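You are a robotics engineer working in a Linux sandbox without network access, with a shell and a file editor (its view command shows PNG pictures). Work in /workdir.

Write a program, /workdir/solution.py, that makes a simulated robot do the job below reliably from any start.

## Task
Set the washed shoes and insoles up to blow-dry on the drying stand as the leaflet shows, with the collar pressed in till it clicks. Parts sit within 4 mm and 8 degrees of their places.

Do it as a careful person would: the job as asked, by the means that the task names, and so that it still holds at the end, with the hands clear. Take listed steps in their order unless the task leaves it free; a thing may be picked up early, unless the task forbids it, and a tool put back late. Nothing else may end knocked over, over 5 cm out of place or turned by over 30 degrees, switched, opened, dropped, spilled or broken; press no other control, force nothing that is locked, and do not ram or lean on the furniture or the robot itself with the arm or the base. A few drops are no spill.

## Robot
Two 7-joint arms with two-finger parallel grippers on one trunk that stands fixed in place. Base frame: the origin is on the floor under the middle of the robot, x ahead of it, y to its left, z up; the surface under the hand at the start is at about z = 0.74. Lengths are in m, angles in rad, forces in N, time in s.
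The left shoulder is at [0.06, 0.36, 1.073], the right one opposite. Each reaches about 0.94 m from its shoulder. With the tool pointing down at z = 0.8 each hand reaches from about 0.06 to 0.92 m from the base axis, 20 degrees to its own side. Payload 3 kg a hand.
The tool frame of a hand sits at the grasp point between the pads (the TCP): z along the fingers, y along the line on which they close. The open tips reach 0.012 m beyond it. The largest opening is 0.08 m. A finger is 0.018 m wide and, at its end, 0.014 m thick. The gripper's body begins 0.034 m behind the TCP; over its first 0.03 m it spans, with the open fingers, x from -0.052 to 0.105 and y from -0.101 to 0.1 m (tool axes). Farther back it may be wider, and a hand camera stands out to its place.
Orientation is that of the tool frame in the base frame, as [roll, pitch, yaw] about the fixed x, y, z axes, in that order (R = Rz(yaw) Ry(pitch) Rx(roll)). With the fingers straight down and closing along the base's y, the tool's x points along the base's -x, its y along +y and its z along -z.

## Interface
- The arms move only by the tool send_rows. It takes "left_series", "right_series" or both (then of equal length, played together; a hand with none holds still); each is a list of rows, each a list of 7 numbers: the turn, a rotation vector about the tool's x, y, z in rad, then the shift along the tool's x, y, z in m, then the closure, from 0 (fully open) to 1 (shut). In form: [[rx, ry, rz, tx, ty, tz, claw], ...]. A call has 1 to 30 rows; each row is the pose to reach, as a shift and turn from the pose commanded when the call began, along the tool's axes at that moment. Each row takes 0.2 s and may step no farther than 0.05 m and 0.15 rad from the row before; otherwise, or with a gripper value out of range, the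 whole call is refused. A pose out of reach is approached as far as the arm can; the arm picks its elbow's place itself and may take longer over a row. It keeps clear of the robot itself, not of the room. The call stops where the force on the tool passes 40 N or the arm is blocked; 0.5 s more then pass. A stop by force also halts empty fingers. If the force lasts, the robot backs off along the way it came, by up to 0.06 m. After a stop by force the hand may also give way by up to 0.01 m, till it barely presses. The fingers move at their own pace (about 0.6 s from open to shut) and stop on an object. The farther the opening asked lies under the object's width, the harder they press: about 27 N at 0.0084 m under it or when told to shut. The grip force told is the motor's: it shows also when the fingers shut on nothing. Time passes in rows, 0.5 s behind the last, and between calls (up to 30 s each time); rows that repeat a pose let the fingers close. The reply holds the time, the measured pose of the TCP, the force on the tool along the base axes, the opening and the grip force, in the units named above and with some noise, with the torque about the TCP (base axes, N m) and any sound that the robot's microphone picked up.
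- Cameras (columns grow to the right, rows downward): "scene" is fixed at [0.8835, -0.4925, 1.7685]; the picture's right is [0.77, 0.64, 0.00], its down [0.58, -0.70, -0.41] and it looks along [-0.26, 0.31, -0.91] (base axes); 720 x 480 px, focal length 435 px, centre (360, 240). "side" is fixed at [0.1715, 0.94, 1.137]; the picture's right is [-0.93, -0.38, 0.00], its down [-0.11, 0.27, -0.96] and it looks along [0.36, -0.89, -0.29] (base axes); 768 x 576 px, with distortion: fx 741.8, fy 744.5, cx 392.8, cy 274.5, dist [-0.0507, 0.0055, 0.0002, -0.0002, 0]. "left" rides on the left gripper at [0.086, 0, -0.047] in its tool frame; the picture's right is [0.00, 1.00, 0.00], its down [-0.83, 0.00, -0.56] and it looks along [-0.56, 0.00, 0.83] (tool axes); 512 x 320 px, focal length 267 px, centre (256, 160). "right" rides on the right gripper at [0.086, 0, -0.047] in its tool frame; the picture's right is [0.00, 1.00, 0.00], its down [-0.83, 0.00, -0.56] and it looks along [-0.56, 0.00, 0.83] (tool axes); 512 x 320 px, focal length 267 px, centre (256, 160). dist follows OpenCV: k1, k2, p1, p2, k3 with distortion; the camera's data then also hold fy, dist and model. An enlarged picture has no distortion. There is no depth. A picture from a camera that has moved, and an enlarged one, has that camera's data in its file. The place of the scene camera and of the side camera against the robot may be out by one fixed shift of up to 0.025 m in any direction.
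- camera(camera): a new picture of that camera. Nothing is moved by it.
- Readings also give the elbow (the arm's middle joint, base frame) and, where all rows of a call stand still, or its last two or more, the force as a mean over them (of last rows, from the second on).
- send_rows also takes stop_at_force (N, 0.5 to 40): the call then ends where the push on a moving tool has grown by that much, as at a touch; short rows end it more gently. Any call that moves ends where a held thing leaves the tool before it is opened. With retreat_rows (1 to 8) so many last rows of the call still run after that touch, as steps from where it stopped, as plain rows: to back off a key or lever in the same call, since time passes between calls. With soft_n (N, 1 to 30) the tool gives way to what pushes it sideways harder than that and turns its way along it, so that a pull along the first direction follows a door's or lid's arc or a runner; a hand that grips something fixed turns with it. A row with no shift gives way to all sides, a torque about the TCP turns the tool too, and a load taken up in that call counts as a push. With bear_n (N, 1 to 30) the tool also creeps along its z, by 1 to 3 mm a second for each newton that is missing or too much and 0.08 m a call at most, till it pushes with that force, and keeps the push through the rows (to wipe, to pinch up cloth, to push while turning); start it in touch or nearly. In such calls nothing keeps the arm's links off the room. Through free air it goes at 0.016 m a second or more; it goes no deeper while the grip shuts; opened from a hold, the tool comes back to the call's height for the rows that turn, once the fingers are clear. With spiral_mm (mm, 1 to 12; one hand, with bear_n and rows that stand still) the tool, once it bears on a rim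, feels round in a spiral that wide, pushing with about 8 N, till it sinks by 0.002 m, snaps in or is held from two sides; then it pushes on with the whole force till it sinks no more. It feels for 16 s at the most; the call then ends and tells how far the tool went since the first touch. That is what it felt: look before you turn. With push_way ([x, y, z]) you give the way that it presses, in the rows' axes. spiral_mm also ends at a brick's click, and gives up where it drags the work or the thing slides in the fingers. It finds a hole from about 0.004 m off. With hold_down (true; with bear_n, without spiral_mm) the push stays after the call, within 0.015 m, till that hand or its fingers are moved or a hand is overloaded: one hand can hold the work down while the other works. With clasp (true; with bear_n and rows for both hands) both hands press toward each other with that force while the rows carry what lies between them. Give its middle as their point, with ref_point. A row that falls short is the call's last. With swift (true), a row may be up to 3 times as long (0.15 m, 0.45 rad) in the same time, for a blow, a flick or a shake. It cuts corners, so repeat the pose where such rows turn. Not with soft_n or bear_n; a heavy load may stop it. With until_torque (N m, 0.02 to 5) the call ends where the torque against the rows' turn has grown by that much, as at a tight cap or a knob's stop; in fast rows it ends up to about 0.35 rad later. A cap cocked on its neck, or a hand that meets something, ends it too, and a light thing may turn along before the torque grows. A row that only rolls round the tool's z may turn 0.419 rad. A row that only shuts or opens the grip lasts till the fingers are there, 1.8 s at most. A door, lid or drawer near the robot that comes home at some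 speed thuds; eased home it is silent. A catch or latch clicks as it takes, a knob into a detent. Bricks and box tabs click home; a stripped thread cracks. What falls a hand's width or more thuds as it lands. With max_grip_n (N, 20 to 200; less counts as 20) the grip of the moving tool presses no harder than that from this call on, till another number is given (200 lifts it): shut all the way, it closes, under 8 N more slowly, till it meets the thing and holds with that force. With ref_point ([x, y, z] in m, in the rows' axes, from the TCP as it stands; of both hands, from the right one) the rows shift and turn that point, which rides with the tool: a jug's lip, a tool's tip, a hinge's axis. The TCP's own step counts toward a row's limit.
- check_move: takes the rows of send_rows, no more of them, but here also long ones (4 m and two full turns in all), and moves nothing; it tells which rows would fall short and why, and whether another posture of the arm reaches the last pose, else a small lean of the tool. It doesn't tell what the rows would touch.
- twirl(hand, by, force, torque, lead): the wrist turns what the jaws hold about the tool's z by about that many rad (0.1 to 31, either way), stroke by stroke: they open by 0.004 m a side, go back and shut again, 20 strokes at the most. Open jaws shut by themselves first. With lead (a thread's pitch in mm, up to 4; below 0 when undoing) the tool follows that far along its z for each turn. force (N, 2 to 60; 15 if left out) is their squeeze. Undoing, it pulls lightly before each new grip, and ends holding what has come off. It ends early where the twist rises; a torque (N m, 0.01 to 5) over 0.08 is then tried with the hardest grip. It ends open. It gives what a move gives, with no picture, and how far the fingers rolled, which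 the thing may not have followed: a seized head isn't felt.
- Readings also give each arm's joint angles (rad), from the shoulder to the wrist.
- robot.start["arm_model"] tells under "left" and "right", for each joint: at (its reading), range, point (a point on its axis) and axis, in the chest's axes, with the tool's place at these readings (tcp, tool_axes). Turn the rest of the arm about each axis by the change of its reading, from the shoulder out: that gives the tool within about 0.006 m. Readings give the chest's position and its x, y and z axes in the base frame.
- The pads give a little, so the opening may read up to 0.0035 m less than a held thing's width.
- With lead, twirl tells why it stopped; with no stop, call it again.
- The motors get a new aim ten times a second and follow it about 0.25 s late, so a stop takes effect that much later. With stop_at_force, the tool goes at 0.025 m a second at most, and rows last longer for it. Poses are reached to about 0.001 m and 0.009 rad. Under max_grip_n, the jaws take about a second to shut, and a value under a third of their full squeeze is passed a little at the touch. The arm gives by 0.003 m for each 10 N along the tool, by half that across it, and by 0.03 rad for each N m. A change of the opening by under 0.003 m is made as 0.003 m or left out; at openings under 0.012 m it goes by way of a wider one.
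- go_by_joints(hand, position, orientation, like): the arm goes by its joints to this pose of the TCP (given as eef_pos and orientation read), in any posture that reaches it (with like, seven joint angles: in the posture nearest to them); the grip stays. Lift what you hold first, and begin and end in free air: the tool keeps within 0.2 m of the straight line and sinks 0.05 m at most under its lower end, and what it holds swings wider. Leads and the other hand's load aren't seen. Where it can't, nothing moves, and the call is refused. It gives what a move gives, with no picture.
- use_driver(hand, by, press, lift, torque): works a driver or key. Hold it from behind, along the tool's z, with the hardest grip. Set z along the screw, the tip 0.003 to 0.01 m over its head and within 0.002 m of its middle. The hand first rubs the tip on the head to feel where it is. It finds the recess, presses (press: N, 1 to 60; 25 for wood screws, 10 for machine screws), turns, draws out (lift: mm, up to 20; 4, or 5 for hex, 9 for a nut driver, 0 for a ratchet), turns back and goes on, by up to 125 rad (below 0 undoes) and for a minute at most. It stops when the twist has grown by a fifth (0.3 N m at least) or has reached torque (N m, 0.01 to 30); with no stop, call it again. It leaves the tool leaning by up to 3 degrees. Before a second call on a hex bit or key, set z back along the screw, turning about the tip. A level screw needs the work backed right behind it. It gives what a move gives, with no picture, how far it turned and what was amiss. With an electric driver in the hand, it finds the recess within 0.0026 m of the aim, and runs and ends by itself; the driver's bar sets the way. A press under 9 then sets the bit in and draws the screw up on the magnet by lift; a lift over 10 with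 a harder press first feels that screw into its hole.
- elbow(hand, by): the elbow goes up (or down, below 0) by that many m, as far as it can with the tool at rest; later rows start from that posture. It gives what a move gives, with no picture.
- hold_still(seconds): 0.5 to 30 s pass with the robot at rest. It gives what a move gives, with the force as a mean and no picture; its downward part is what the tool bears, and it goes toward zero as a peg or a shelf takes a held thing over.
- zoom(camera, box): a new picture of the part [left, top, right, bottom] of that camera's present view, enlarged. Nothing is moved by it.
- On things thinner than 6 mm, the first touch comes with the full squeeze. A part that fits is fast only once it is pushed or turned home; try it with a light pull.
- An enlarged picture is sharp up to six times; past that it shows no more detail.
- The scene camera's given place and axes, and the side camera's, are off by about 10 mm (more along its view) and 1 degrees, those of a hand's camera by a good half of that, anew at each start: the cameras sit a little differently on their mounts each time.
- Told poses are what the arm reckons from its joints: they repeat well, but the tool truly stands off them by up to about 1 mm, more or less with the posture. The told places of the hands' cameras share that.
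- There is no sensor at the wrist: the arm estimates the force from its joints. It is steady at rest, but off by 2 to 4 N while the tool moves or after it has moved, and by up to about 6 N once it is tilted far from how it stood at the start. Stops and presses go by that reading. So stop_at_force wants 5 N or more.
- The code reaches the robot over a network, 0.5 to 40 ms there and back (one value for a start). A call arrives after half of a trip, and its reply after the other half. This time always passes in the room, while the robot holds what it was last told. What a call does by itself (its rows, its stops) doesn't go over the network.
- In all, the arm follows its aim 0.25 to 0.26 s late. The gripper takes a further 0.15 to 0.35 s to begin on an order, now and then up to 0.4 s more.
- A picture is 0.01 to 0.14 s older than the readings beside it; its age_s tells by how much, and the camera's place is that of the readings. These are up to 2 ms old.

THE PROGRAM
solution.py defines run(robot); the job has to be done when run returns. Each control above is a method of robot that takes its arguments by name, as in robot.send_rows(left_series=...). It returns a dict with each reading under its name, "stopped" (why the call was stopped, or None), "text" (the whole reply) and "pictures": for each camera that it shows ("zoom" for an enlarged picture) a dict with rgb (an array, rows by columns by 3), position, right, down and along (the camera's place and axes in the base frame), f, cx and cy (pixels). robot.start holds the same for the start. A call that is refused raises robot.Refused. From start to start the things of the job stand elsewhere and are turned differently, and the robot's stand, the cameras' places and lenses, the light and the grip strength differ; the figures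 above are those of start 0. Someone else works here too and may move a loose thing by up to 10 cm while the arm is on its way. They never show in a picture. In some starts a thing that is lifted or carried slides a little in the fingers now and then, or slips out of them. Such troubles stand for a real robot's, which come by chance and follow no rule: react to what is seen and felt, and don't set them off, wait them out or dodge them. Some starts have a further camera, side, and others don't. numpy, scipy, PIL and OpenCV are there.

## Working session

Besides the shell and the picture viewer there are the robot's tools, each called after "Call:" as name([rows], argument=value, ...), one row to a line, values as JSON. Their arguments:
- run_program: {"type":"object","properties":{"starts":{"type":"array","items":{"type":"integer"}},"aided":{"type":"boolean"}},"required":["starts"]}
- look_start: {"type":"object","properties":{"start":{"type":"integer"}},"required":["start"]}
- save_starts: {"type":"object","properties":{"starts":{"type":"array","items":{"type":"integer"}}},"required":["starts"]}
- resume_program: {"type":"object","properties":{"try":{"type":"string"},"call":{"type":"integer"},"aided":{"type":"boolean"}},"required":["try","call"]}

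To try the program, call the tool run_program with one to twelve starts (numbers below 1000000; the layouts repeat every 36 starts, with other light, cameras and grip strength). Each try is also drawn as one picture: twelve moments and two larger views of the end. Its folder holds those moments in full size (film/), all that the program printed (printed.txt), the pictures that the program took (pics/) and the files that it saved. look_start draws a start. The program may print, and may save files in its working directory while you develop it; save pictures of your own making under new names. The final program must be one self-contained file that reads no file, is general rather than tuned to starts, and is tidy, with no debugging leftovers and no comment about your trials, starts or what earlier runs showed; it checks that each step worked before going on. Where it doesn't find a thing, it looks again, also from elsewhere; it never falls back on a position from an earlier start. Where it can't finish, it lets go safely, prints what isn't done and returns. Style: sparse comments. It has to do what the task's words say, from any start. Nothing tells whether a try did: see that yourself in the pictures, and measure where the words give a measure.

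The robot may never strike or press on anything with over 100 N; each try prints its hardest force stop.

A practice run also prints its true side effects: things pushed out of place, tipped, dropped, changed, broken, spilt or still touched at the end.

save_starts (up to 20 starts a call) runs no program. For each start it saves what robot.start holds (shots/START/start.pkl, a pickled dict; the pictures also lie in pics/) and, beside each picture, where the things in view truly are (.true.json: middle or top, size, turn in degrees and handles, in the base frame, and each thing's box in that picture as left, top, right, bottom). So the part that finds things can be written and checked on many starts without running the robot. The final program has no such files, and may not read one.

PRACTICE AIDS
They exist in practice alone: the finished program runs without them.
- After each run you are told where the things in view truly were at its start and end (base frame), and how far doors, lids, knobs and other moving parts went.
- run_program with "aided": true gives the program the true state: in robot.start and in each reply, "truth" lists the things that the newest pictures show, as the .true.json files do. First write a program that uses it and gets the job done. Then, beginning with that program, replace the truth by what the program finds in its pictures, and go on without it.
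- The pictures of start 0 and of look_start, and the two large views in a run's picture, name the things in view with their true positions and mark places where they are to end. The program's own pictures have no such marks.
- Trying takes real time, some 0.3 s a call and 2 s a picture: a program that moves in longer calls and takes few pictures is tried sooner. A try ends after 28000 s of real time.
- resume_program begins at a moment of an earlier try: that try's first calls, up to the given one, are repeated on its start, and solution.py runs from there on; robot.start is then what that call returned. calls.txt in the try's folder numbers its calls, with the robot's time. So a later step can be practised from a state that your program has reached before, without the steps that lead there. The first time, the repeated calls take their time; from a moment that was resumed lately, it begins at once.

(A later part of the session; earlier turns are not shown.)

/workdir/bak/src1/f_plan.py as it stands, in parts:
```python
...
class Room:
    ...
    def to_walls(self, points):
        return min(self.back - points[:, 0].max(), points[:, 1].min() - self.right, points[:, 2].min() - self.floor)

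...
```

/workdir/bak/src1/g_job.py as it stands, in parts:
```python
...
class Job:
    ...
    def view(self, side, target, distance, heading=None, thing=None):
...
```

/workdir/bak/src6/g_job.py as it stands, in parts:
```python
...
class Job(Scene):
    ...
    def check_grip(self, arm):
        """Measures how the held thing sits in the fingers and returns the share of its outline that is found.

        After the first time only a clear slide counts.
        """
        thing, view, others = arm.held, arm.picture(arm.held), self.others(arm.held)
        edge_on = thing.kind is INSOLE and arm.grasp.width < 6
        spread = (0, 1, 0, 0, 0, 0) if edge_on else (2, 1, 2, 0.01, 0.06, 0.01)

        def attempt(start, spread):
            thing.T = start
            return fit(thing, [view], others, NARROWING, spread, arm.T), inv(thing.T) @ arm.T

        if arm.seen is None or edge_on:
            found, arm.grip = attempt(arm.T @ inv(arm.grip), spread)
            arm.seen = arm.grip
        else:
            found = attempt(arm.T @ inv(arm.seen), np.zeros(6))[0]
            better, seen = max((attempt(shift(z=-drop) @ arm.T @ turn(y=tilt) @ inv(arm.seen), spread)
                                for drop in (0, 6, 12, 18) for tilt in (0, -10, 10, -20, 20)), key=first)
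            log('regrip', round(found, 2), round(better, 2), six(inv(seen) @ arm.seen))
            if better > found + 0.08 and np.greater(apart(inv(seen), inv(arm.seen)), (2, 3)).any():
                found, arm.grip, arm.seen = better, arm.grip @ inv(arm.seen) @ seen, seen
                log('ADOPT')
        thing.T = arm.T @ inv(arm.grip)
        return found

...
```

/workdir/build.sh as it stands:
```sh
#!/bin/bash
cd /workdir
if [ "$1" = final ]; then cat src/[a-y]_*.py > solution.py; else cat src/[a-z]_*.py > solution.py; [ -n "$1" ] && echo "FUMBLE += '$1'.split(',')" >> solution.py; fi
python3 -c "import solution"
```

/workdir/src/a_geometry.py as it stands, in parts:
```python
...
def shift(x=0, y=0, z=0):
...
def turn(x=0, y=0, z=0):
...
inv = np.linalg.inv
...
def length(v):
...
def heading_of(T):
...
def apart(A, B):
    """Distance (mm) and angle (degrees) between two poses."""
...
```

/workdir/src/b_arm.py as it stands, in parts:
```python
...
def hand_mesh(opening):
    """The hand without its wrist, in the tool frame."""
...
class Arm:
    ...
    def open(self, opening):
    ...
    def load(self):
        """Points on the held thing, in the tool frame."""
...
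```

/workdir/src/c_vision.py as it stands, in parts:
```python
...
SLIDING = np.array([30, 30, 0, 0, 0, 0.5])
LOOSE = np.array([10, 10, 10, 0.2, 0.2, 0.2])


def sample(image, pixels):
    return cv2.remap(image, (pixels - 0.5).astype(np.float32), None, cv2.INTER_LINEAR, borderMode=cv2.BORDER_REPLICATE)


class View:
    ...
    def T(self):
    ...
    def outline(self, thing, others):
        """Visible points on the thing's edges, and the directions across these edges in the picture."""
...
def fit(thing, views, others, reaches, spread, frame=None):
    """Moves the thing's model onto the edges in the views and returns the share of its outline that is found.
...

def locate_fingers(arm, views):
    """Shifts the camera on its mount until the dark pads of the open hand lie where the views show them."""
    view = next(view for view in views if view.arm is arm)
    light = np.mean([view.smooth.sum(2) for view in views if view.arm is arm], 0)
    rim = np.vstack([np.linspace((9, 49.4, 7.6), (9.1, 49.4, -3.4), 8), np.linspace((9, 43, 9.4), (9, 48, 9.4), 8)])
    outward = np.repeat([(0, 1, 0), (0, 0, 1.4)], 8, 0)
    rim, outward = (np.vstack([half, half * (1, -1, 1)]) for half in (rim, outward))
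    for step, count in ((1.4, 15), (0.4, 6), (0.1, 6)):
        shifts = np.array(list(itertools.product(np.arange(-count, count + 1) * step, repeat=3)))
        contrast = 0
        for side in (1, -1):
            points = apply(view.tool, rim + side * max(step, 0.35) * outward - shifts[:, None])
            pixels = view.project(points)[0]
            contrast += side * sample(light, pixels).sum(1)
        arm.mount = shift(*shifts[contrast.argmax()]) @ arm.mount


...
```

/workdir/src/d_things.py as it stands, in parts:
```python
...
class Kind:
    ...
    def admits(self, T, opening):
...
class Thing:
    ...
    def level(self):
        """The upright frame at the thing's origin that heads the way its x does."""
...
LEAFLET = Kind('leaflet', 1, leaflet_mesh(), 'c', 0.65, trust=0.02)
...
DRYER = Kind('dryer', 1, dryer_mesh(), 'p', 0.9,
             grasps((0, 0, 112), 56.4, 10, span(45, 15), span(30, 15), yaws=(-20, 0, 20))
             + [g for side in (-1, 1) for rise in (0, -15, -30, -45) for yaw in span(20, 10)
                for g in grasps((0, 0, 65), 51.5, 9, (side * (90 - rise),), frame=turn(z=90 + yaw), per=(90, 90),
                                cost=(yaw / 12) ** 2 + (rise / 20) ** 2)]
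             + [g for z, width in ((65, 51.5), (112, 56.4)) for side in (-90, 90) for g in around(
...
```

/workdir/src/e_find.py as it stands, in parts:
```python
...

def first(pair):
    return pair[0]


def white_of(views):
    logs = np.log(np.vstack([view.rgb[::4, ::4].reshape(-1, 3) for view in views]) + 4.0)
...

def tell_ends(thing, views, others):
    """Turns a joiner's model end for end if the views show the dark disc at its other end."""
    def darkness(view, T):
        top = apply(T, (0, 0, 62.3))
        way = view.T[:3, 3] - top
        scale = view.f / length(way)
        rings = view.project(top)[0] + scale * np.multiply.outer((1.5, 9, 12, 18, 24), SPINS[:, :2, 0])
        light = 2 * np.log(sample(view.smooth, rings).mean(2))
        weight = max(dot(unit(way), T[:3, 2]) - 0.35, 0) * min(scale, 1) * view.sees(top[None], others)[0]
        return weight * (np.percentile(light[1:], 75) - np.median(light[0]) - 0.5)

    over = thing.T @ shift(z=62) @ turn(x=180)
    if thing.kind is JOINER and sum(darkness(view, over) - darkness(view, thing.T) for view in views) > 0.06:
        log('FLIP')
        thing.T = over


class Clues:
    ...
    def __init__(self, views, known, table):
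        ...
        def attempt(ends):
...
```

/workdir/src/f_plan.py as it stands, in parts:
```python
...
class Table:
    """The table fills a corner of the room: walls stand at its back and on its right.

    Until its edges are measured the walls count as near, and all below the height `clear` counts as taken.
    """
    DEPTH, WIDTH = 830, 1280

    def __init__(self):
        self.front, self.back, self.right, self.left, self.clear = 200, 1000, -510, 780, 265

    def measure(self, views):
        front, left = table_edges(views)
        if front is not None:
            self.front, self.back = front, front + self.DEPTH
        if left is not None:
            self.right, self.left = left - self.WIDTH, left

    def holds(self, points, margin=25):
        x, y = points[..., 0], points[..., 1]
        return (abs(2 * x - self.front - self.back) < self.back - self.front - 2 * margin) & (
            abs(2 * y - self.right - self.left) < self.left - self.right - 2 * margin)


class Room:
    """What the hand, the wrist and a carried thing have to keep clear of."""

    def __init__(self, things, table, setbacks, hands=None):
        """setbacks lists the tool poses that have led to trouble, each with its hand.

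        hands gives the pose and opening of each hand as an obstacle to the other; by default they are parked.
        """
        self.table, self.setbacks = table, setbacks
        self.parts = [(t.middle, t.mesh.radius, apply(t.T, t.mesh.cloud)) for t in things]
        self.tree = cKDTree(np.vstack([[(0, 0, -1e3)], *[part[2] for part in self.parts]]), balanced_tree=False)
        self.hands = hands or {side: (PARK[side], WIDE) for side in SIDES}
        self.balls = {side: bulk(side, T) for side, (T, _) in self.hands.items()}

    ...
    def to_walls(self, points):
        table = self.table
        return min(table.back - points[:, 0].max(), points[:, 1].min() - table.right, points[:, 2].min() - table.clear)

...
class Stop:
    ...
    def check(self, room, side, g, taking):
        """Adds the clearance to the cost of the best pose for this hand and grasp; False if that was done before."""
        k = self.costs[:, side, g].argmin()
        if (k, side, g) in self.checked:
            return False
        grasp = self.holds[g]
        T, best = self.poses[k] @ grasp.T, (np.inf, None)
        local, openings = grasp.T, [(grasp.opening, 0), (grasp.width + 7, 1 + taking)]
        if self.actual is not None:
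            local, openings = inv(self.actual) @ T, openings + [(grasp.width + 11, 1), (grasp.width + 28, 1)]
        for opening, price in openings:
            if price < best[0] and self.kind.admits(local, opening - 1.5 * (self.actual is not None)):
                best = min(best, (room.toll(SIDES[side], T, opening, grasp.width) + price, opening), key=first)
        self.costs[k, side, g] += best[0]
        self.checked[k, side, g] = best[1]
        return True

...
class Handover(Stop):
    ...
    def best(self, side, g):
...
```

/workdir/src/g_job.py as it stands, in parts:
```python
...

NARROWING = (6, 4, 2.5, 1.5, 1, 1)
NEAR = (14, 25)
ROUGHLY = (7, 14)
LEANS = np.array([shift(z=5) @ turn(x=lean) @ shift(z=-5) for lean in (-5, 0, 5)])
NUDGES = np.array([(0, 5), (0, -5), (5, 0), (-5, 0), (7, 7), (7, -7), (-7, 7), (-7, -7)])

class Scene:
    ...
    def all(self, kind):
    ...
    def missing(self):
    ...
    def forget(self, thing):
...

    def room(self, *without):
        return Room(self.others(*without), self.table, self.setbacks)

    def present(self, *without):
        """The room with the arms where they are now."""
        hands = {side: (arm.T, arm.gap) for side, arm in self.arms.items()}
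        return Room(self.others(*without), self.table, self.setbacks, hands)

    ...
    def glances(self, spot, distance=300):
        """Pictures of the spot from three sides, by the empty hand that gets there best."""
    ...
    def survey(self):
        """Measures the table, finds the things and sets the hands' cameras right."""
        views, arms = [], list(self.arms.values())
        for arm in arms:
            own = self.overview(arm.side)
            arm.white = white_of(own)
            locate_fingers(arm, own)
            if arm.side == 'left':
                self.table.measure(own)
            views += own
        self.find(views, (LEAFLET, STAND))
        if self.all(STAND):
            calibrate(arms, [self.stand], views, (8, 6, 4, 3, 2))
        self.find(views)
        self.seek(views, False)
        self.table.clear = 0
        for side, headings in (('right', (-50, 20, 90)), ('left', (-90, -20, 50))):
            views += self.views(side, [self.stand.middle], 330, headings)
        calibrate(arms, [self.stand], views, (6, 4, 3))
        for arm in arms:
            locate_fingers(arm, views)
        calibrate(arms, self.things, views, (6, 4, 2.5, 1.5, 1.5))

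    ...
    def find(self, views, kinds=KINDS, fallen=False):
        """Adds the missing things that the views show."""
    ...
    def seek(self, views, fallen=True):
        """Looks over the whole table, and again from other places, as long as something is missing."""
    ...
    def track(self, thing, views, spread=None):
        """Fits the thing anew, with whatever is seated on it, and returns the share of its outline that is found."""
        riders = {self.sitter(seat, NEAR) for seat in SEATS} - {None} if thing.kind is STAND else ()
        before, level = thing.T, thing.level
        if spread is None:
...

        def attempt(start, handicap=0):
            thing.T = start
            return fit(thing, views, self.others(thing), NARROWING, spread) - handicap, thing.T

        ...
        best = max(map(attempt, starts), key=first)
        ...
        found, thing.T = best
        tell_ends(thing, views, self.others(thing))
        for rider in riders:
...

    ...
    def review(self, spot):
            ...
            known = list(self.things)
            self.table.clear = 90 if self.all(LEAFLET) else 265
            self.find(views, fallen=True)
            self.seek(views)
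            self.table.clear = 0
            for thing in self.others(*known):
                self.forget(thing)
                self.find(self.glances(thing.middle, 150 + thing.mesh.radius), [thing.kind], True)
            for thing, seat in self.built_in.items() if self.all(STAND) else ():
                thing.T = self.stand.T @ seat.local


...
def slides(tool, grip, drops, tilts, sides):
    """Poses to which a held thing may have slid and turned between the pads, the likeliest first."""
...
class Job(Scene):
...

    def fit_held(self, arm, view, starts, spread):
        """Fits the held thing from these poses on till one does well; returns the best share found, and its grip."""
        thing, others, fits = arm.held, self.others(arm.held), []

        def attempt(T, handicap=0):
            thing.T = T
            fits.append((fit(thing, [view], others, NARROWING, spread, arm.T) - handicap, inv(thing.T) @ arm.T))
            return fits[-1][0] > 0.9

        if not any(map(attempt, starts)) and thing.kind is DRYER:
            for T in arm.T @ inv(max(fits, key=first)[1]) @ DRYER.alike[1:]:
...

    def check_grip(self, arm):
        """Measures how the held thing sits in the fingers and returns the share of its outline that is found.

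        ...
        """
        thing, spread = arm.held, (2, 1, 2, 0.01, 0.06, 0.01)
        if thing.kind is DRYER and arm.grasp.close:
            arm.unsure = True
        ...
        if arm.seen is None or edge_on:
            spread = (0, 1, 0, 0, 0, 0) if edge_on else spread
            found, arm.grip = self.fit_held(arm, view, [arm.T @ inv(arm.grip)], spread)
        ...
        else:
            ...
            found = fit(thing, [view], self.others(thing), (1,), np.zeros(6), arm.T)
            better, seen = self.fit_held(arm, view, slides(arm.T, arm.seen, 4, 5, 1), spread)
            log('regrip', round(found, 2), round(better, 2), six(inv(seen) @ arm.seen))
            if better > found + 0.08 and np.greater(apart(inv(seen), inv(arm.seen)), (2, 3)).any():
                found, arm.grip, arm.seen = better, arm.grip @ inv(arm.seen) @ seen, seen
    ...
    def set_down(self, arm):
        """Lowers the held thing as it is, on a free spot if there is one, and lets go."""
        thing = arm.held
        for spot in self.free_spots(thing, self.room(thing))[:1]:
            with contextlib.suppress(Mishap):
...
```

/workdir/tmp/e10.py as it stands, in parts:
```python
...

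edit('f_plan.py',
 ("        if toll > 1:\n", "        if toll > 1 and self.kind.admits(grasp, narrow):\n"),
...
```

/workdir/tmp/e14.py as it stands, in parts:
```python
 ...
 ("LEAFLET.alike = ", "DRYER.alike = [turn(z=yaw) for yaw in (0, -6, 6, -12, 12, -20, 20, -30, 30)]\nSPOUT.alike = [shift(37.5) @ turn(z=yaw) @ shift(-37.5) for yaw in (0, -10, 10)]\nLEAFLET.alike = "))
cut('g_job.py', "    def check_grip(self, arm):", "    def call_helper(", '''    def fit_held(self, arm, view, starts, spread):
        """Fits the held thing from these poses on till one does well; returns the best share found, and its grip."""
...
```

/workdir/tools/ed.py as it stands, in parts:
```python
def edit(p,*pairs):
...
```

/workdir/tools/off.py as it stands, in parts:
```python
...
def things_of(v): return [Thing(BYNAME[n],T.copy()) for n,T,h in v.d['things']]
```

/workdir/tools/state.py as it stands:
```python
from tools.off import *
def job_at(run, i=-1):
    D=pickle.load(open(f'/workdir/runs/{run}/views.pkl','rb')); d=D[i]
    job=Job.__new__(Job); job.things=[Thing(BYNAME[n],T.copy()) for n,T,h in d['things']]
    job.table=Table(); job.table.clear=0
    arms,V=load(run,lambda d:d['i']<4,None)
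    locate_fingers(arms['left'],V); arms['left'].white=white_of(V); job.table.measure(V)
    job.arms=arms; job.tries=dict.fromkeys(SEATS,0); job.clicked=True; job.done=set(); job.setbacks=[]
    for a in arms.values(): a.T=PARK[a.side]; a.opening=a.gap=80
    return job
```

View /workdir/tmp/m.jpg

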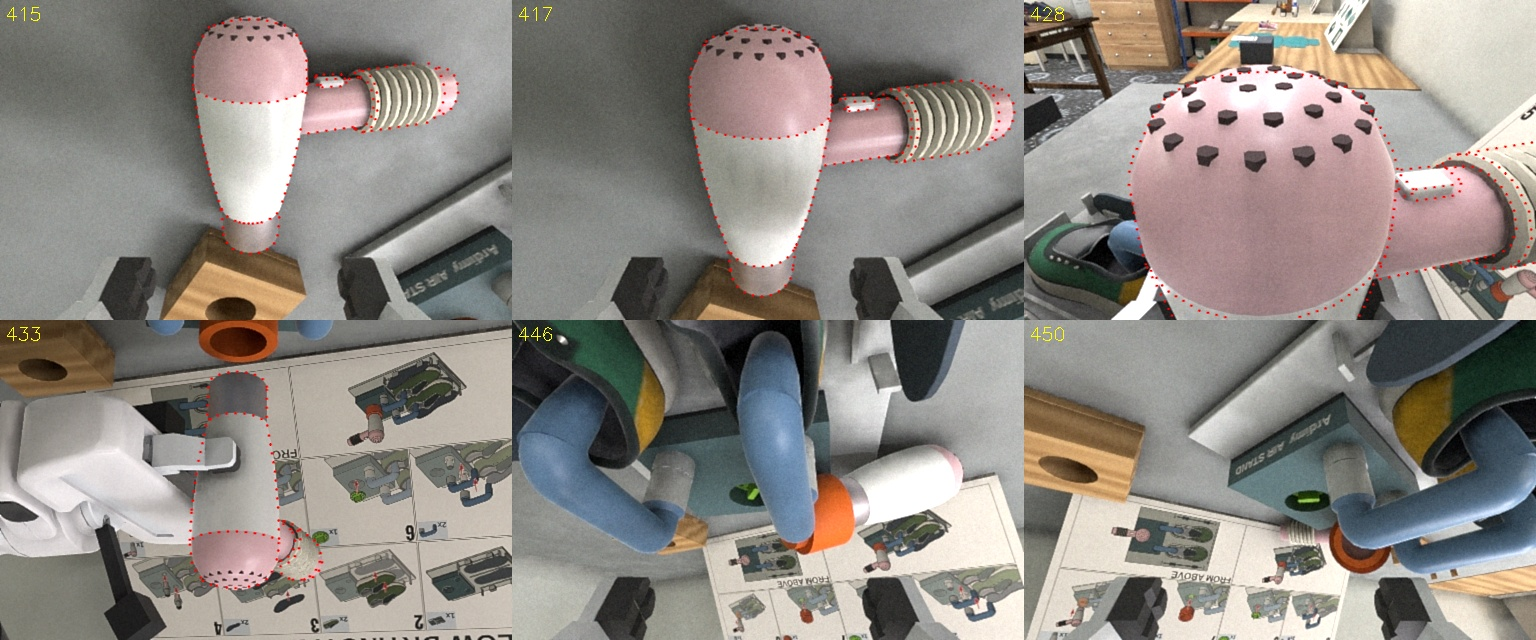

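View /workdir/runs/041_start55/film.png

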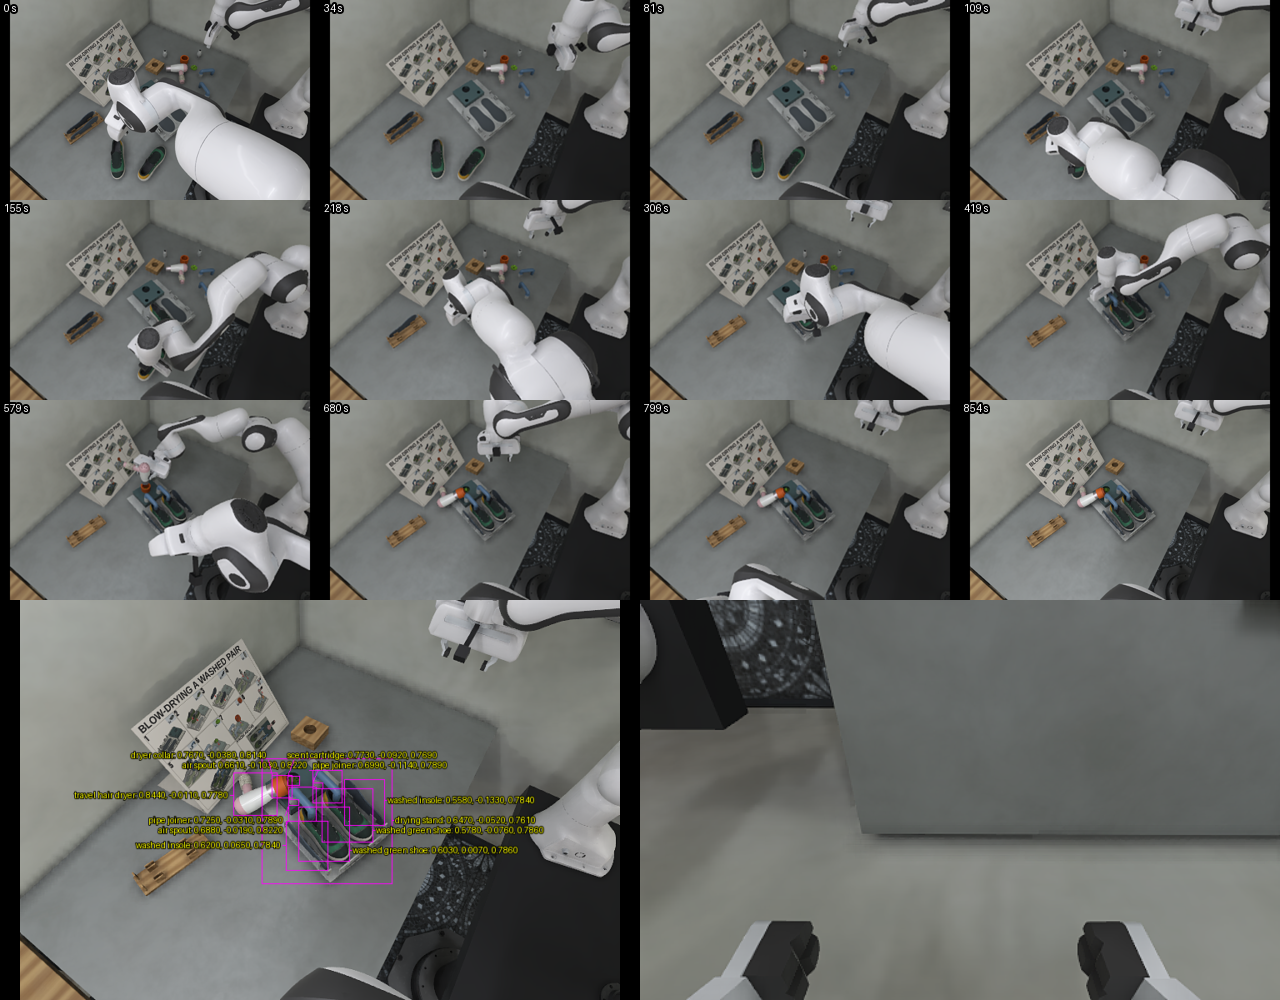

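```bash
cd /workdir; cat > tmp/e1.py <<'E'
from tools.ed import *
edit('c_vision.py',
("""def locate_fingers(""",'''def best_fit(thing, views, others, starts, spread, frame=None, enough=1):
    """Fits from each start in turn till one does well enough, keeps the best pose and returns its share.

    Poses are compared by the length of outline that bears them out, so that none wins by hiding a part.
    """
    fits = []
    for thing.T in starts:
        share = fit(thing, views, others, NARROWING, spread, frame)
        shown = sum(len(view.outline(thing, others)[0]) for view in views)
        fits.append(((share - 0.45 - 0.025 * bool(fits)) * shown ** 0.7, share, thing.T))
        if share > enough:
            break
    _, share, thing.T = max(fits, key=first)
    return share


def locate_fingers('''),
("LOOSE = np.array([10, 10, 10, 0.2, 0.2, 0.2])\n","""LOOSE = np.array([10, 10, 10, 0.2, 0.2, 0.2])
NARROWING = (6, 4, 2.5, 1.5, 1, 1)


def first(pair):
    return pair[0]
"""))
edit('e_find.py',("""def first(pair):
    return pair[0]


""",""))
edit('g_job.py',("NARROWING = (6, 4, 2.5, 1.5, 1, 1)\n",""))
cut('g_job.py',"""        def attempt(start, handicap=0):
            thing.T = start""","""        tell_ends(thing, views, self.others(thing))""","""        others = self.others(thing)
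        starts = [before, *level @ LEANS] if thing.on_edge else before @ thing.kind.alike
        found = best_fit(thing, views, others, starts, spread)
        if found < 0.88 and not thing.on_edge:
            starts = [shift(*level[:2, :2] @ nudge) @ thing.T for nudge in NUDGES]
            found = best_fit(thing, views, others, starts, spread, enough=0.88)
""")
cut('g_job.py',"    def fit_held(","    def check_grip(",'''    def fit_held(self, arm, view, starts, spread):
        """The share of the held thing's outline that is found from the best of these starts, and the grip there."""
        thing, others = arm.held, self.others(arm.held)
        found = best_fit(thing, [view], others, starts, spread, arm.T, 0.9)
        if thing.kind is DRYER and found < 0.9:
            found = best_fit(thing, [view], others, thing.T @ DRYER.alike, spread, arm.T)
        grip, thing.T = inv(thing.T) @ arm.T, arm.T @ inv(arm.grip)
        return found, grip

''')
edit('g_job.py',
("np.array([(0, 5), (0, -5)","np.array([(0, 0), (0, 5), (0, -5)"),
("tell_ends(thing, views, self.others(thing))","tell_ends(thing, views, others)"),
("""    def room(self, *without):
        return Room(self.others(*without), self.table, self.setbacks)
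""",'''    def headroom(self):
        """The height up to which there may be things that aren't known."""
        return max(({LEAFLET: 265, DRYER: 190}.get(kind, 80) for kind in self.missing()), default=0)

    def room(self, *without):
        return Room(self.others(*without), self.table, self.headroom(), self.setbacks)
'''),
("self.table, self.setbacks, hands)","self.table, self.headroom(), self.setbacks, hands)"),
("""        self.seek(views, False)
        self.table.clear = 0
""","""        self.seek(views, False)
"""),
("""            self.table.clear = 90 if self.all(LEAFLET) else 265
""",""),
("""            self.table.clear = 0
            for thing in self.others(*known):
                self.forget(thing)
                self.find(self.glances(thing.middle, 150 + thing.mesh.radius), [thing.kind], True)
""","""            for thing in self.others(*known):
                views = self.glances(thing.middle, 150 + thing.mesh.radius)
                self.forget(thing)
                self.find(views, [thing.kind], True)
"""))
edit('f_plan.py',
("Until its edges are measured the walls count as near, and all below the height `clear` counts as taken.","Until its edges are measured the walls count as near."),
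("self.front, self.back, self.right, self.left, self.clear = 200, 1000, -510, 780, 265","self.front, self.back, self.right, self.left = 200, 1000, -510, 780"),
('''    def __init__(self, things, table, setbacks, hands=None):
        """setbacks lists the tool poses that have led to trouble, each with its hand.

        hands gives''','''    def __init__(self, things, table, floor, setbacks, hands=None):
        """All below the height floor counts as taken.

        setbacks lists the tool poses that have led to trouble, each with its hand.
        hands gives'''),
("self.table, self.setbacks = table, setbacks","self.table, self.floor, self.setbacks = table, floor, setbacks"),
("points[:, 2].min() - table.clear","points[:, 2].min() - self.floor"),
("""        T, best = self.poses[k] @ grasp.T, (np.inf, None)
        local, openings = grasp.T, [(grasp.opening, 0), (grasp.width + 7, 1 + taking)]
        if self.actual is not None:
            local, openings = inv(self.actual) @ T, openings + [(grasp.width + 11, 1), (grasp.width + 28, 1)]
        for opening, price in openings:
            if price < best[0] and self.kind.admits(local, opening - 1.5 * (self.actual is not None)):
""","""        T, best = self.poses[k] @ grasp.T, (np.inf, None)
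        openings = [(grasp.opening, 0), (grasp.width + 7, 1 + taking)]
        if self.actual is not None:
            openings += [(grasp.width + 11, 1), (grasp.width + 28, 1)]
        for opening, price in openings:
            if price < best[0] and (self.kind.admits(inv(self.actual) @ T, opening - 1.5) if self.actual is not None
                                    else not price or self.kind.admits(grasp.T, opening)):
"""))
E
./py tmp/e1.py; ./build.sh; sed -n '/def track/,/def update/p' src/g_job.py; grep -n "back_off" -A6 src/g_job.py | sed -n '/def back_off/,+6p'; sed -i 's/job.table=Table(); job.table.clear=0/job.table=Table()/' tools/state.py
cat > tmp/dh.py <<'E'
from tools.off import *
import sys
S.log=lambda *a:None; S.fit=S._fit
for run in sys.argv[1:]:
    arms,V=load(run,lambda d:any(n=='dryer' and h for n,_,h in d['things']))
    D=pickle.load(open(f'/workdir/runs/{run}/views.pkl','rb'))
    for v in V:
        th=things_of(v); t=[t for t in th if t.kind is DRYER][0]; others=[o for o in th if o is not t]
        tr=[x for x in v.d['truth'] or [] if x['name']=='travel hair dryer']
        if not tr or t.T[2,2]<0.9 or length(v.T[:3,3]-t.middle)<200: continue
        hold=[d for d in D if d['i']<v.d['i'] and d['side']!=v.d['side']][-1]
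        v.hands[-1]=(hand_mesh(round(hold['gap'])),hold['T'])
        T0=t.T; out=[]
        for err in (0,-12,12,25):
            t.T=T0@turn(z=err)
            q=best_fit(t,[v],others,t.T@DRYER.alike,(9,1,9,0,0.2,0),hold['T'])
            out.append('%.2f %5.1f'%(q,(heading_of(t.T)-tr[0]['yaw']+180)%360-180))
        print(run,v.d['n'],'est err %.1f'%((heading_of(T0)-tr[0]['yaw']+180)%360-180),out)
E
./py tmp/dh.py 041_start55 038_start15 041_start49 041_start46 039_start49 041_start43
```

```text
    def track(self, thing, views, spread=None):
        """Fits the thing anew, with whatever is seated on it, and returns the share of its outline that is found."""
        riders = {self.sitter(seat, NEAR) for seat in SEATS} - {None} if thing.kind is STAND else ()
        before, level = thing.T, thing.level
        if spread is None:
            spread = SLIDING if thing.spread is LOOSE and len(views) < 2 else thing.spread

        others = self.others(thing)
        starts = [before, *level @ LEANS] if thing.on_edge else before @ thing.kind.alike
        found = best_fit(thing, views, others, starts, spread)
        if found < 0.88 and not thing.on_edge:
            starts = [shift(*level[:2, :2] @ nudge) @ thing.T for nudge in NUDGES]
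            found = best_fit(thing, views, others, starts, spread, enough=0.88)
        tell_ends(thing, views, others)
        for rider in riders:
            rider.T = thing.T @ inv(before) @ rider.T
        return found

    def update(self, views):
91:    def back_off(self, arm):
92-        """Draws an empty hand gently out of whatever it is in."""
93-        if not arm.held and self.present().gap(arm.side, arm.T, WIDE) < 12:
94-            back = arm.T @ shift(z=-50)
95-            arm.play(between(arm.T, back if back[2, 3] > arm.T[2, 3] else shift(z=20) @ back, 12, 6), stop_at_force=15)
96-
97-    def park(self, arm):
```

```bash
cd /workdir; sed -i "s/any(n=='dryer' and h for n,_,h in d\['things'\])/any(n=='dryer' and T[2,3]>55 and T[2,2]>0.9 for n,T,h in d['things'])/" tmp/dh.py; sed -i "s/T0=t.T; out=\[\]/T0=t.T; out=['base %.2f'%best_fit(t,[v],others,[T0],(9,1,9,0,0.2,0),hold['T'])]/" tmp/dh.py; ./py tmp/dh.py 041_start55 038_start15 041_start49 041_start46 039_start49 041_start43
```

```text
Traceback (most recent call last):
  File "/workdir/tmp/dh.py", line 11, in <module>
    hold=[d for d in D if d['i']<v.d['i'] and d['side']!=v.d['side']][-1]
                          ~^^^^^
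KeyError: 'i'
```

```bash
cd /workdir; sed -i "s/hold=\[d for d in D if d\['i'\]<v.d\['i'\] and/hold=[d for d in D[:v.d['i']] if/" tmp/dh.py; ./py tmp/dh.py 041_start55 038_start15 041_start49 041_start46 039_start49 041_start43
```

```text
041_start55 433 est err 0.6 ['base 0.88', '0.88   0.6', '0.88   0.6', '0.88   0.6', '0.82  -4.4']
038_start15 646 est err 11.4 ['base 0.73', '0.85  -0.6', '0.85  -0.6', '0.77   3.4', '0.76   6.4']
038_start15 653 est err 11.3 ['base 0.64', '0.87  -0.7', '0.87  -0.7', '0.75  -6.7', '0.71   6.3']
039_start49 847 est err 0.6 ['base 0.88', '0.88   0.6', '0.90 -17.4', '0.89  12.6', '0.85  25.6']
039_start49 854 est err -0.1 ['base 0.90', '0.90  -0.2', '0.90 -12.2', '0.90  11.8', '0.91  24.8']
041_start43 503 est err -0.6 ['base 0.85', '0.85  -0.6', '0.85  -0.6', '0.85  -0.6', '0.69   4.4']
041_start43 509 est err -0.5 ['base 0.88', '0.88  -0.5', '0.88  -0.5', '0.88  -0.5', '0.68   4.5']
```

```bash
cd /workdir/runs/041_start57; awk -F'[][ ]' '$2>=355 && $2<=450' log.txt | grep -vE "base shown|fit stand|unwind|fit (shoe|joiner|insole)" | cut -c1-170 | head -60; cd ../041_start43;  awk -F'[][ ]' '$2>=245 && $2<=305' log.txt | grep -vE "base shown|fit stand|unwind|fit (shoe|insole)" | cut -c1-170 | head -50
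```

```text
[356 472s]  fit spout 1 q 0.94 [ 517.2 -199.3    0.     0.     0.   -97.8] moved 0.5 0.0
[362 480s]   open left 0 -> gap 20.7 F [ 2.3 -0.7  0.2] q [ 0.87  0.95  0.04  1.35 -0.04  0.84 -0.78]
[363 480s]  grip spout q 0.92 delta [ 1.   0.1 -0.3 -0.  -0.7  0.3]
[363 480s] PUT [658.9  24.6  56.    0.    0.  -92.9] tool [658.    7.6 103.2   0.    0.  -92.9] F [ 2.3 -0.7  0.2]
[368 485s] regrip 0.72 0.91 [-1.7 -0.2  2.2 -1.6  1.9  0.2]
[368 485s] ADOPT
[374 490s] regrip 0.87 0.95 [ 0.6 -0.3 -0.1 -2.   0.3  0.2]
[379 495s]   rows {'stop_at_force': 7} F [ 1.3 -0.3 -0.5] gap 0.0204 STOP stopped in row 3 (left hand): FORCE []
[379 495s] touch: left 22.8
[380 495s] regrip 0.89 0.94 [ 1.2 -0.2 -1.4 -1.8 -0.1  0.4]
[381 498s]   rows {'bear_n': 9, 'soft_n': 5} F [0.1 1.8 8.8] gap 0.0204 STOP  []
[381 498s] bear: left 22.4 off [-0.2  0.4 -0.   0.2 -0.5  0.1]
[382 514s]   SPIRAL ['the left tool went since the first touch: [-0.0005, -0.0027, 0.0]']
[382 514s]   rows {'bear_n': 9, 'spiral_mm': 3} F [4.6 0.7 6.5] gap 0.0204 STOP  []
[382 514s] spiral: left 22.5 off [-2.8 -0.2  0.1  0.1 -0.5  1. ]
[383 515s] MISHAP the spout does not go down into its place
[383 515s] plan spout 18.9 1 InHand
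[383 515s] PUT [660.3  26.2  56.    0.    0.  -92.7] tool [659.8  11.  105.4  -1.6  -1.9 -92.4] F [ 2.2 -1.3 -2.4]
[386 516s] regrip 0.86 0.91 [ 0.5 -0.1 -0.4 -1.7 -0.3  0.2]
[392 526s] across spout 0.8 [ 0.9 -0.  -0.4 -0.  -2.7 -0. ] truth-est [-0.3  1.3  0.2] tilt 5/0
[398 533s] regrip 0.83 0.91 [ 1.4 -0.2 -0.8 -1.7  0.9  0.5]
[399 533s] across spout 0.74 [ 0.  -0.  -0.1 -0.   0.4  0. ] truth-est [-0.9  1.   0.5] tilt 4/0
[404 542s]   rows {'stop_at_force': 7} F [ 2.  -0.1 -1.5] gap 0.0204 STOP stopped in row 4 (left hand): FORCE []
[404 542s] touch: left 24.0
[405 542s] regrip 0.83 0.98 [ 1.5 -0.2 -0.7 -2.   0.8  0.5]
[405 542s] ADOPT
[406 542s] across spout 0.81 [-1.3  0.   0.2 -0.  -0.9 -0. ] truth-est [ 0.9  0.6 -0.6] tilt 4/2
[407 548s]   rows {'bear_n': 9, 'soft_n': 5} F [1.8 0.3 8.5] gap 0.0204 STOP  []
[407 548s] bear: left 24.0 off [ 0.4 -0.   0.  -1.7 -0.8  0.4]
[408 565s]   SPIRAL ['the left tool went since the first touch: [0.0027, 0.0005, -0.0003]']
[408 565s]   rows {'bear_n': 9, 'spiral_mm': 3} F [0.5 1.  5.3] gap 0.0204 STOP  []
[408 565s] spiral: left 23.7 off [ 1.1  2.6 -0.1 -1.5 -0.5  1.2]
[409 566s] MISHAP the spout does not go down into its place
[409 566s] plan spout 25.6 1 InHand
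[412 571s] PUT [660.   26.3  56.    0.    0.  -92.8] tool [659.6  10.  104.4  -3.6   1.  -92.1] F [ 0.9 -0.8 -1. ]
[415 572s] regrip 0.9 0.98 [ 1.3  0.1 -0.4 -0.7 -0.5 -0.3]
[421 581s] across spout 0.86 [ 0.4  0.   0.3 -0.  -1.4 -0. ] truth-est [-0.9  0.5 -0.5] tilt 2/0
[427 589s] regrip 0.87 0.99 [ 1.  -0.  -0.4 -0.8  0.8 -0.1]
[428 589s] across spout 0.85 [-0.8 -0.  -0.3 -0.  -0.1 -0. ] truth-est [0.4 0.1 0.2] tilt 2/0
[433 599s]   rows {'stop_at_force': 7} F [ 1.6 -0.6  0. ] gap 0.0204 STOP stopped in row 9 (left hand): FORCE []
[433 599s] touch: left -0.3
[434 601s]   rows {'bear_n': 10} F [-1.5  1.   9.7] gap 0.0204 STOP  []
[434 601s] put: left -0.7
[435 603s]   open left 32.4 -> gap 32.3 F [ 1.2 -1.3 -1.1] q [ 0.48  0.76  0.06  1.53 -0.05  0.93 -1.05]
[439 605s]  fit spout 2 q 0.86 [661.   25.7  53.4   0.7  -4.5 -92.6] moved 1.6 0.9
[439 605s] placed [ 0.9  1.2  0.   0.7 -0.5  0.2] [1.1 0.9] truth-est [ 0.1 -0.7  0.1] tilt 4/5
[439 605s] plan spout 12.6 1 Stop
[441 611s] TAKE right spout grasp [  17.    0.   47.    0.    0. -180.] opening 40 tool [ 572.2 -289.5   47.     0.    -0.  -176.5]
[445 619s]  fit spout 1 q 0.78 [ 555.3 -290.5    0.    -0.    -0.     3.2] moved 0.1 0.3
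[447 620s]  fit spout 1 q 0.81 [ 555.2 -290.     0.    -0.    -0.     3.5] moved 0.5 0.2
[450 625s]   open right 0 -> gap 20.7 F [ 2.4  1.9 -1.1] q [ 0.23  0.46 -0.08  2.31  0.1   0.38 -3.13]
[245 346s]  fit joiner 1 q 0.94 [ 690.5 -466.4   -0.    -0.     0.   -24.1] moved 0.6 0.0
[251 353s]   open right 0 -> gap 19.0 F [-1.2 -1.2  1.9] q [-0.37  0.65  0.19  2.03 -0.1   0.22 -0.25]
[252 353s]  grip joiner q 0.93 delta [-0.7  0.1  1.2  0.1  0.3 -0. ]
[252 353s] PUT [795.3 -51.3  18.   -0.    0.   58.5] tool [795.3 -51.4  71.2  -0.  -15.   58.5] F [-1.2 -1.2  1.9]
[257 363s] TRUTH off pipe joiner 14.2 [795. -49.  93.] 70.0 3
[258 363s] regrip 0.44 0.96 [ 4.1  0.2 13.5 -1.3  2.2  0.4]
[258 363s] ADOPT
[263 372s] across joiner 0.96 [-0.8  0.  -0.2  0.  -0.1 -0. ] truth-est [ 1.1 -0.7 -0.4] tilt 3/3
[269 376s] regrip 0.95 0.96 [-0.  -0.2  0.  -0.3 -0.1  0.1]
[270 376s] across joiner 0.95 [-2.   0.  -0.1  0.  -0.2 -0. ] truth-est [ 1.8 -0.1  0.2] tilt 0/0
[275 381s]   rows {'stop_at_force': 7} F [ 0.2 -1.9  1. ] gap 0.0182 STOP stopped in row 4 (right hand): FORCE []
[275 381s] touch: left 24.7
[276 381s] regrip 0.56 0.97 [ 1.  -0.1  1.4 -0.2  1.4  0.1]
[276 381s] ADOPT
[277 381s] across joiner 0.92 [-1.5 -0.  -1.9  0.   0.1 -0. ] truth-est [ 0.3 -0.7  1. ] tilt 1/1
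[278 383s]   rows {'bear_n': 9, 'soft_n': 5} F [ 0.7 -0.5  7.5] gap 0.0182 STOP  []
[278 383s] bear: left 25.2 off [-0.6  0.2  0.2 -0.2  0.9 -0. ]
[279 400s]   SPIRAL ['the right tool went since the first touch: [-0.0007, 0.0002, -0.0015]']
[279 400s]   rows {'bear_n': 9, 'spiral_mm': 3} F [ 3.1 -1.9  5.8] gap 0.0185 STOP  []
[279 400s] spiral: left 24.2 off [-0.9  1.2  0.3  0.3  1.1 -0.7]
[280 401s] MISHAP the joiner does not go down into its place
[280 401s] plan joiner 12.2 1 InHand
[283 409s] PUT [793.4 -51.8  18.   -0.   -0.   -1.6] tool [791.1 -51.6  84.   -1.7 -18.4  -1. ] F [-0.5 -0.6 -0.4]
[289 415s] regrip 0.4 0.93 [ 0.4 -0.1  1.2  1.6  3.2 -0.6]
[289 415s] ADOPT
[292 419s] across joiner 0.91 [-1.   0.  -1.1  0.   0.5 -0. ] truth-est [ 0.4 -0.4  0.6] tilt 4/4
[298 424s] regrip 0.59 0.98 [ 1.   0.2  1.1  0.4 -0.4 -0.2]
[299 424s] across joiner 0.93 [ 0.  -0.   0.5  0.  -0.2 -0. ] truth-est [ 0.7 -0.6 -0.4] tilt 1/0
[304 430s] touch: left 0.9
[305 432s]   rows {'bear_n': 10} F [ 0.3 -2.  10.4] gap 0.0182 STOP  []
[305 432s] put: left 0.8
```

```bash
cd /workdir; cat > tmp/e1.py <<'E'
from tools.ed import *
edit('g_job.py',
("""        thing, spread = arm.held, (2, 1, 2, 0.01, 0.06, 0.01)
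""","""        thing = arm.held
"""),
("spread = (0, 1, 0, 0, 0, 0) if edge_on else spread","spread = (0, 1, 0, 0, 0, 0) if edge_on else (2, 1, 2, 0.01, 0.06, 0.01)"),
("slides(arm.T, arm.seen, 4, 5, 1), spread)","slides(arm.T, arm.seen, 4, 5, 1), (2, 1, 2, 0.04, 0.06, 0.02))"),
("if better > found + 0.08 and np.greater(apart(inv(seen), inv(arm.seen)), (2, 3)).any():",
 "if better > found + 0.07 and (arm.unsure or np.greater(apart(inv(seen), inv(arm.seen)), (2, 3)).any()):"),
("""
        others = self.others(thing)
        starts = [before""","""        starts = [before"""),
("        before, level = thing.T, thing.level\n","        before, level, others = thing.T, thing.level, self.others(thing)\n"),
)
E
./py tmp/e1.py; ./build.sh
```

```text
(no output)
```

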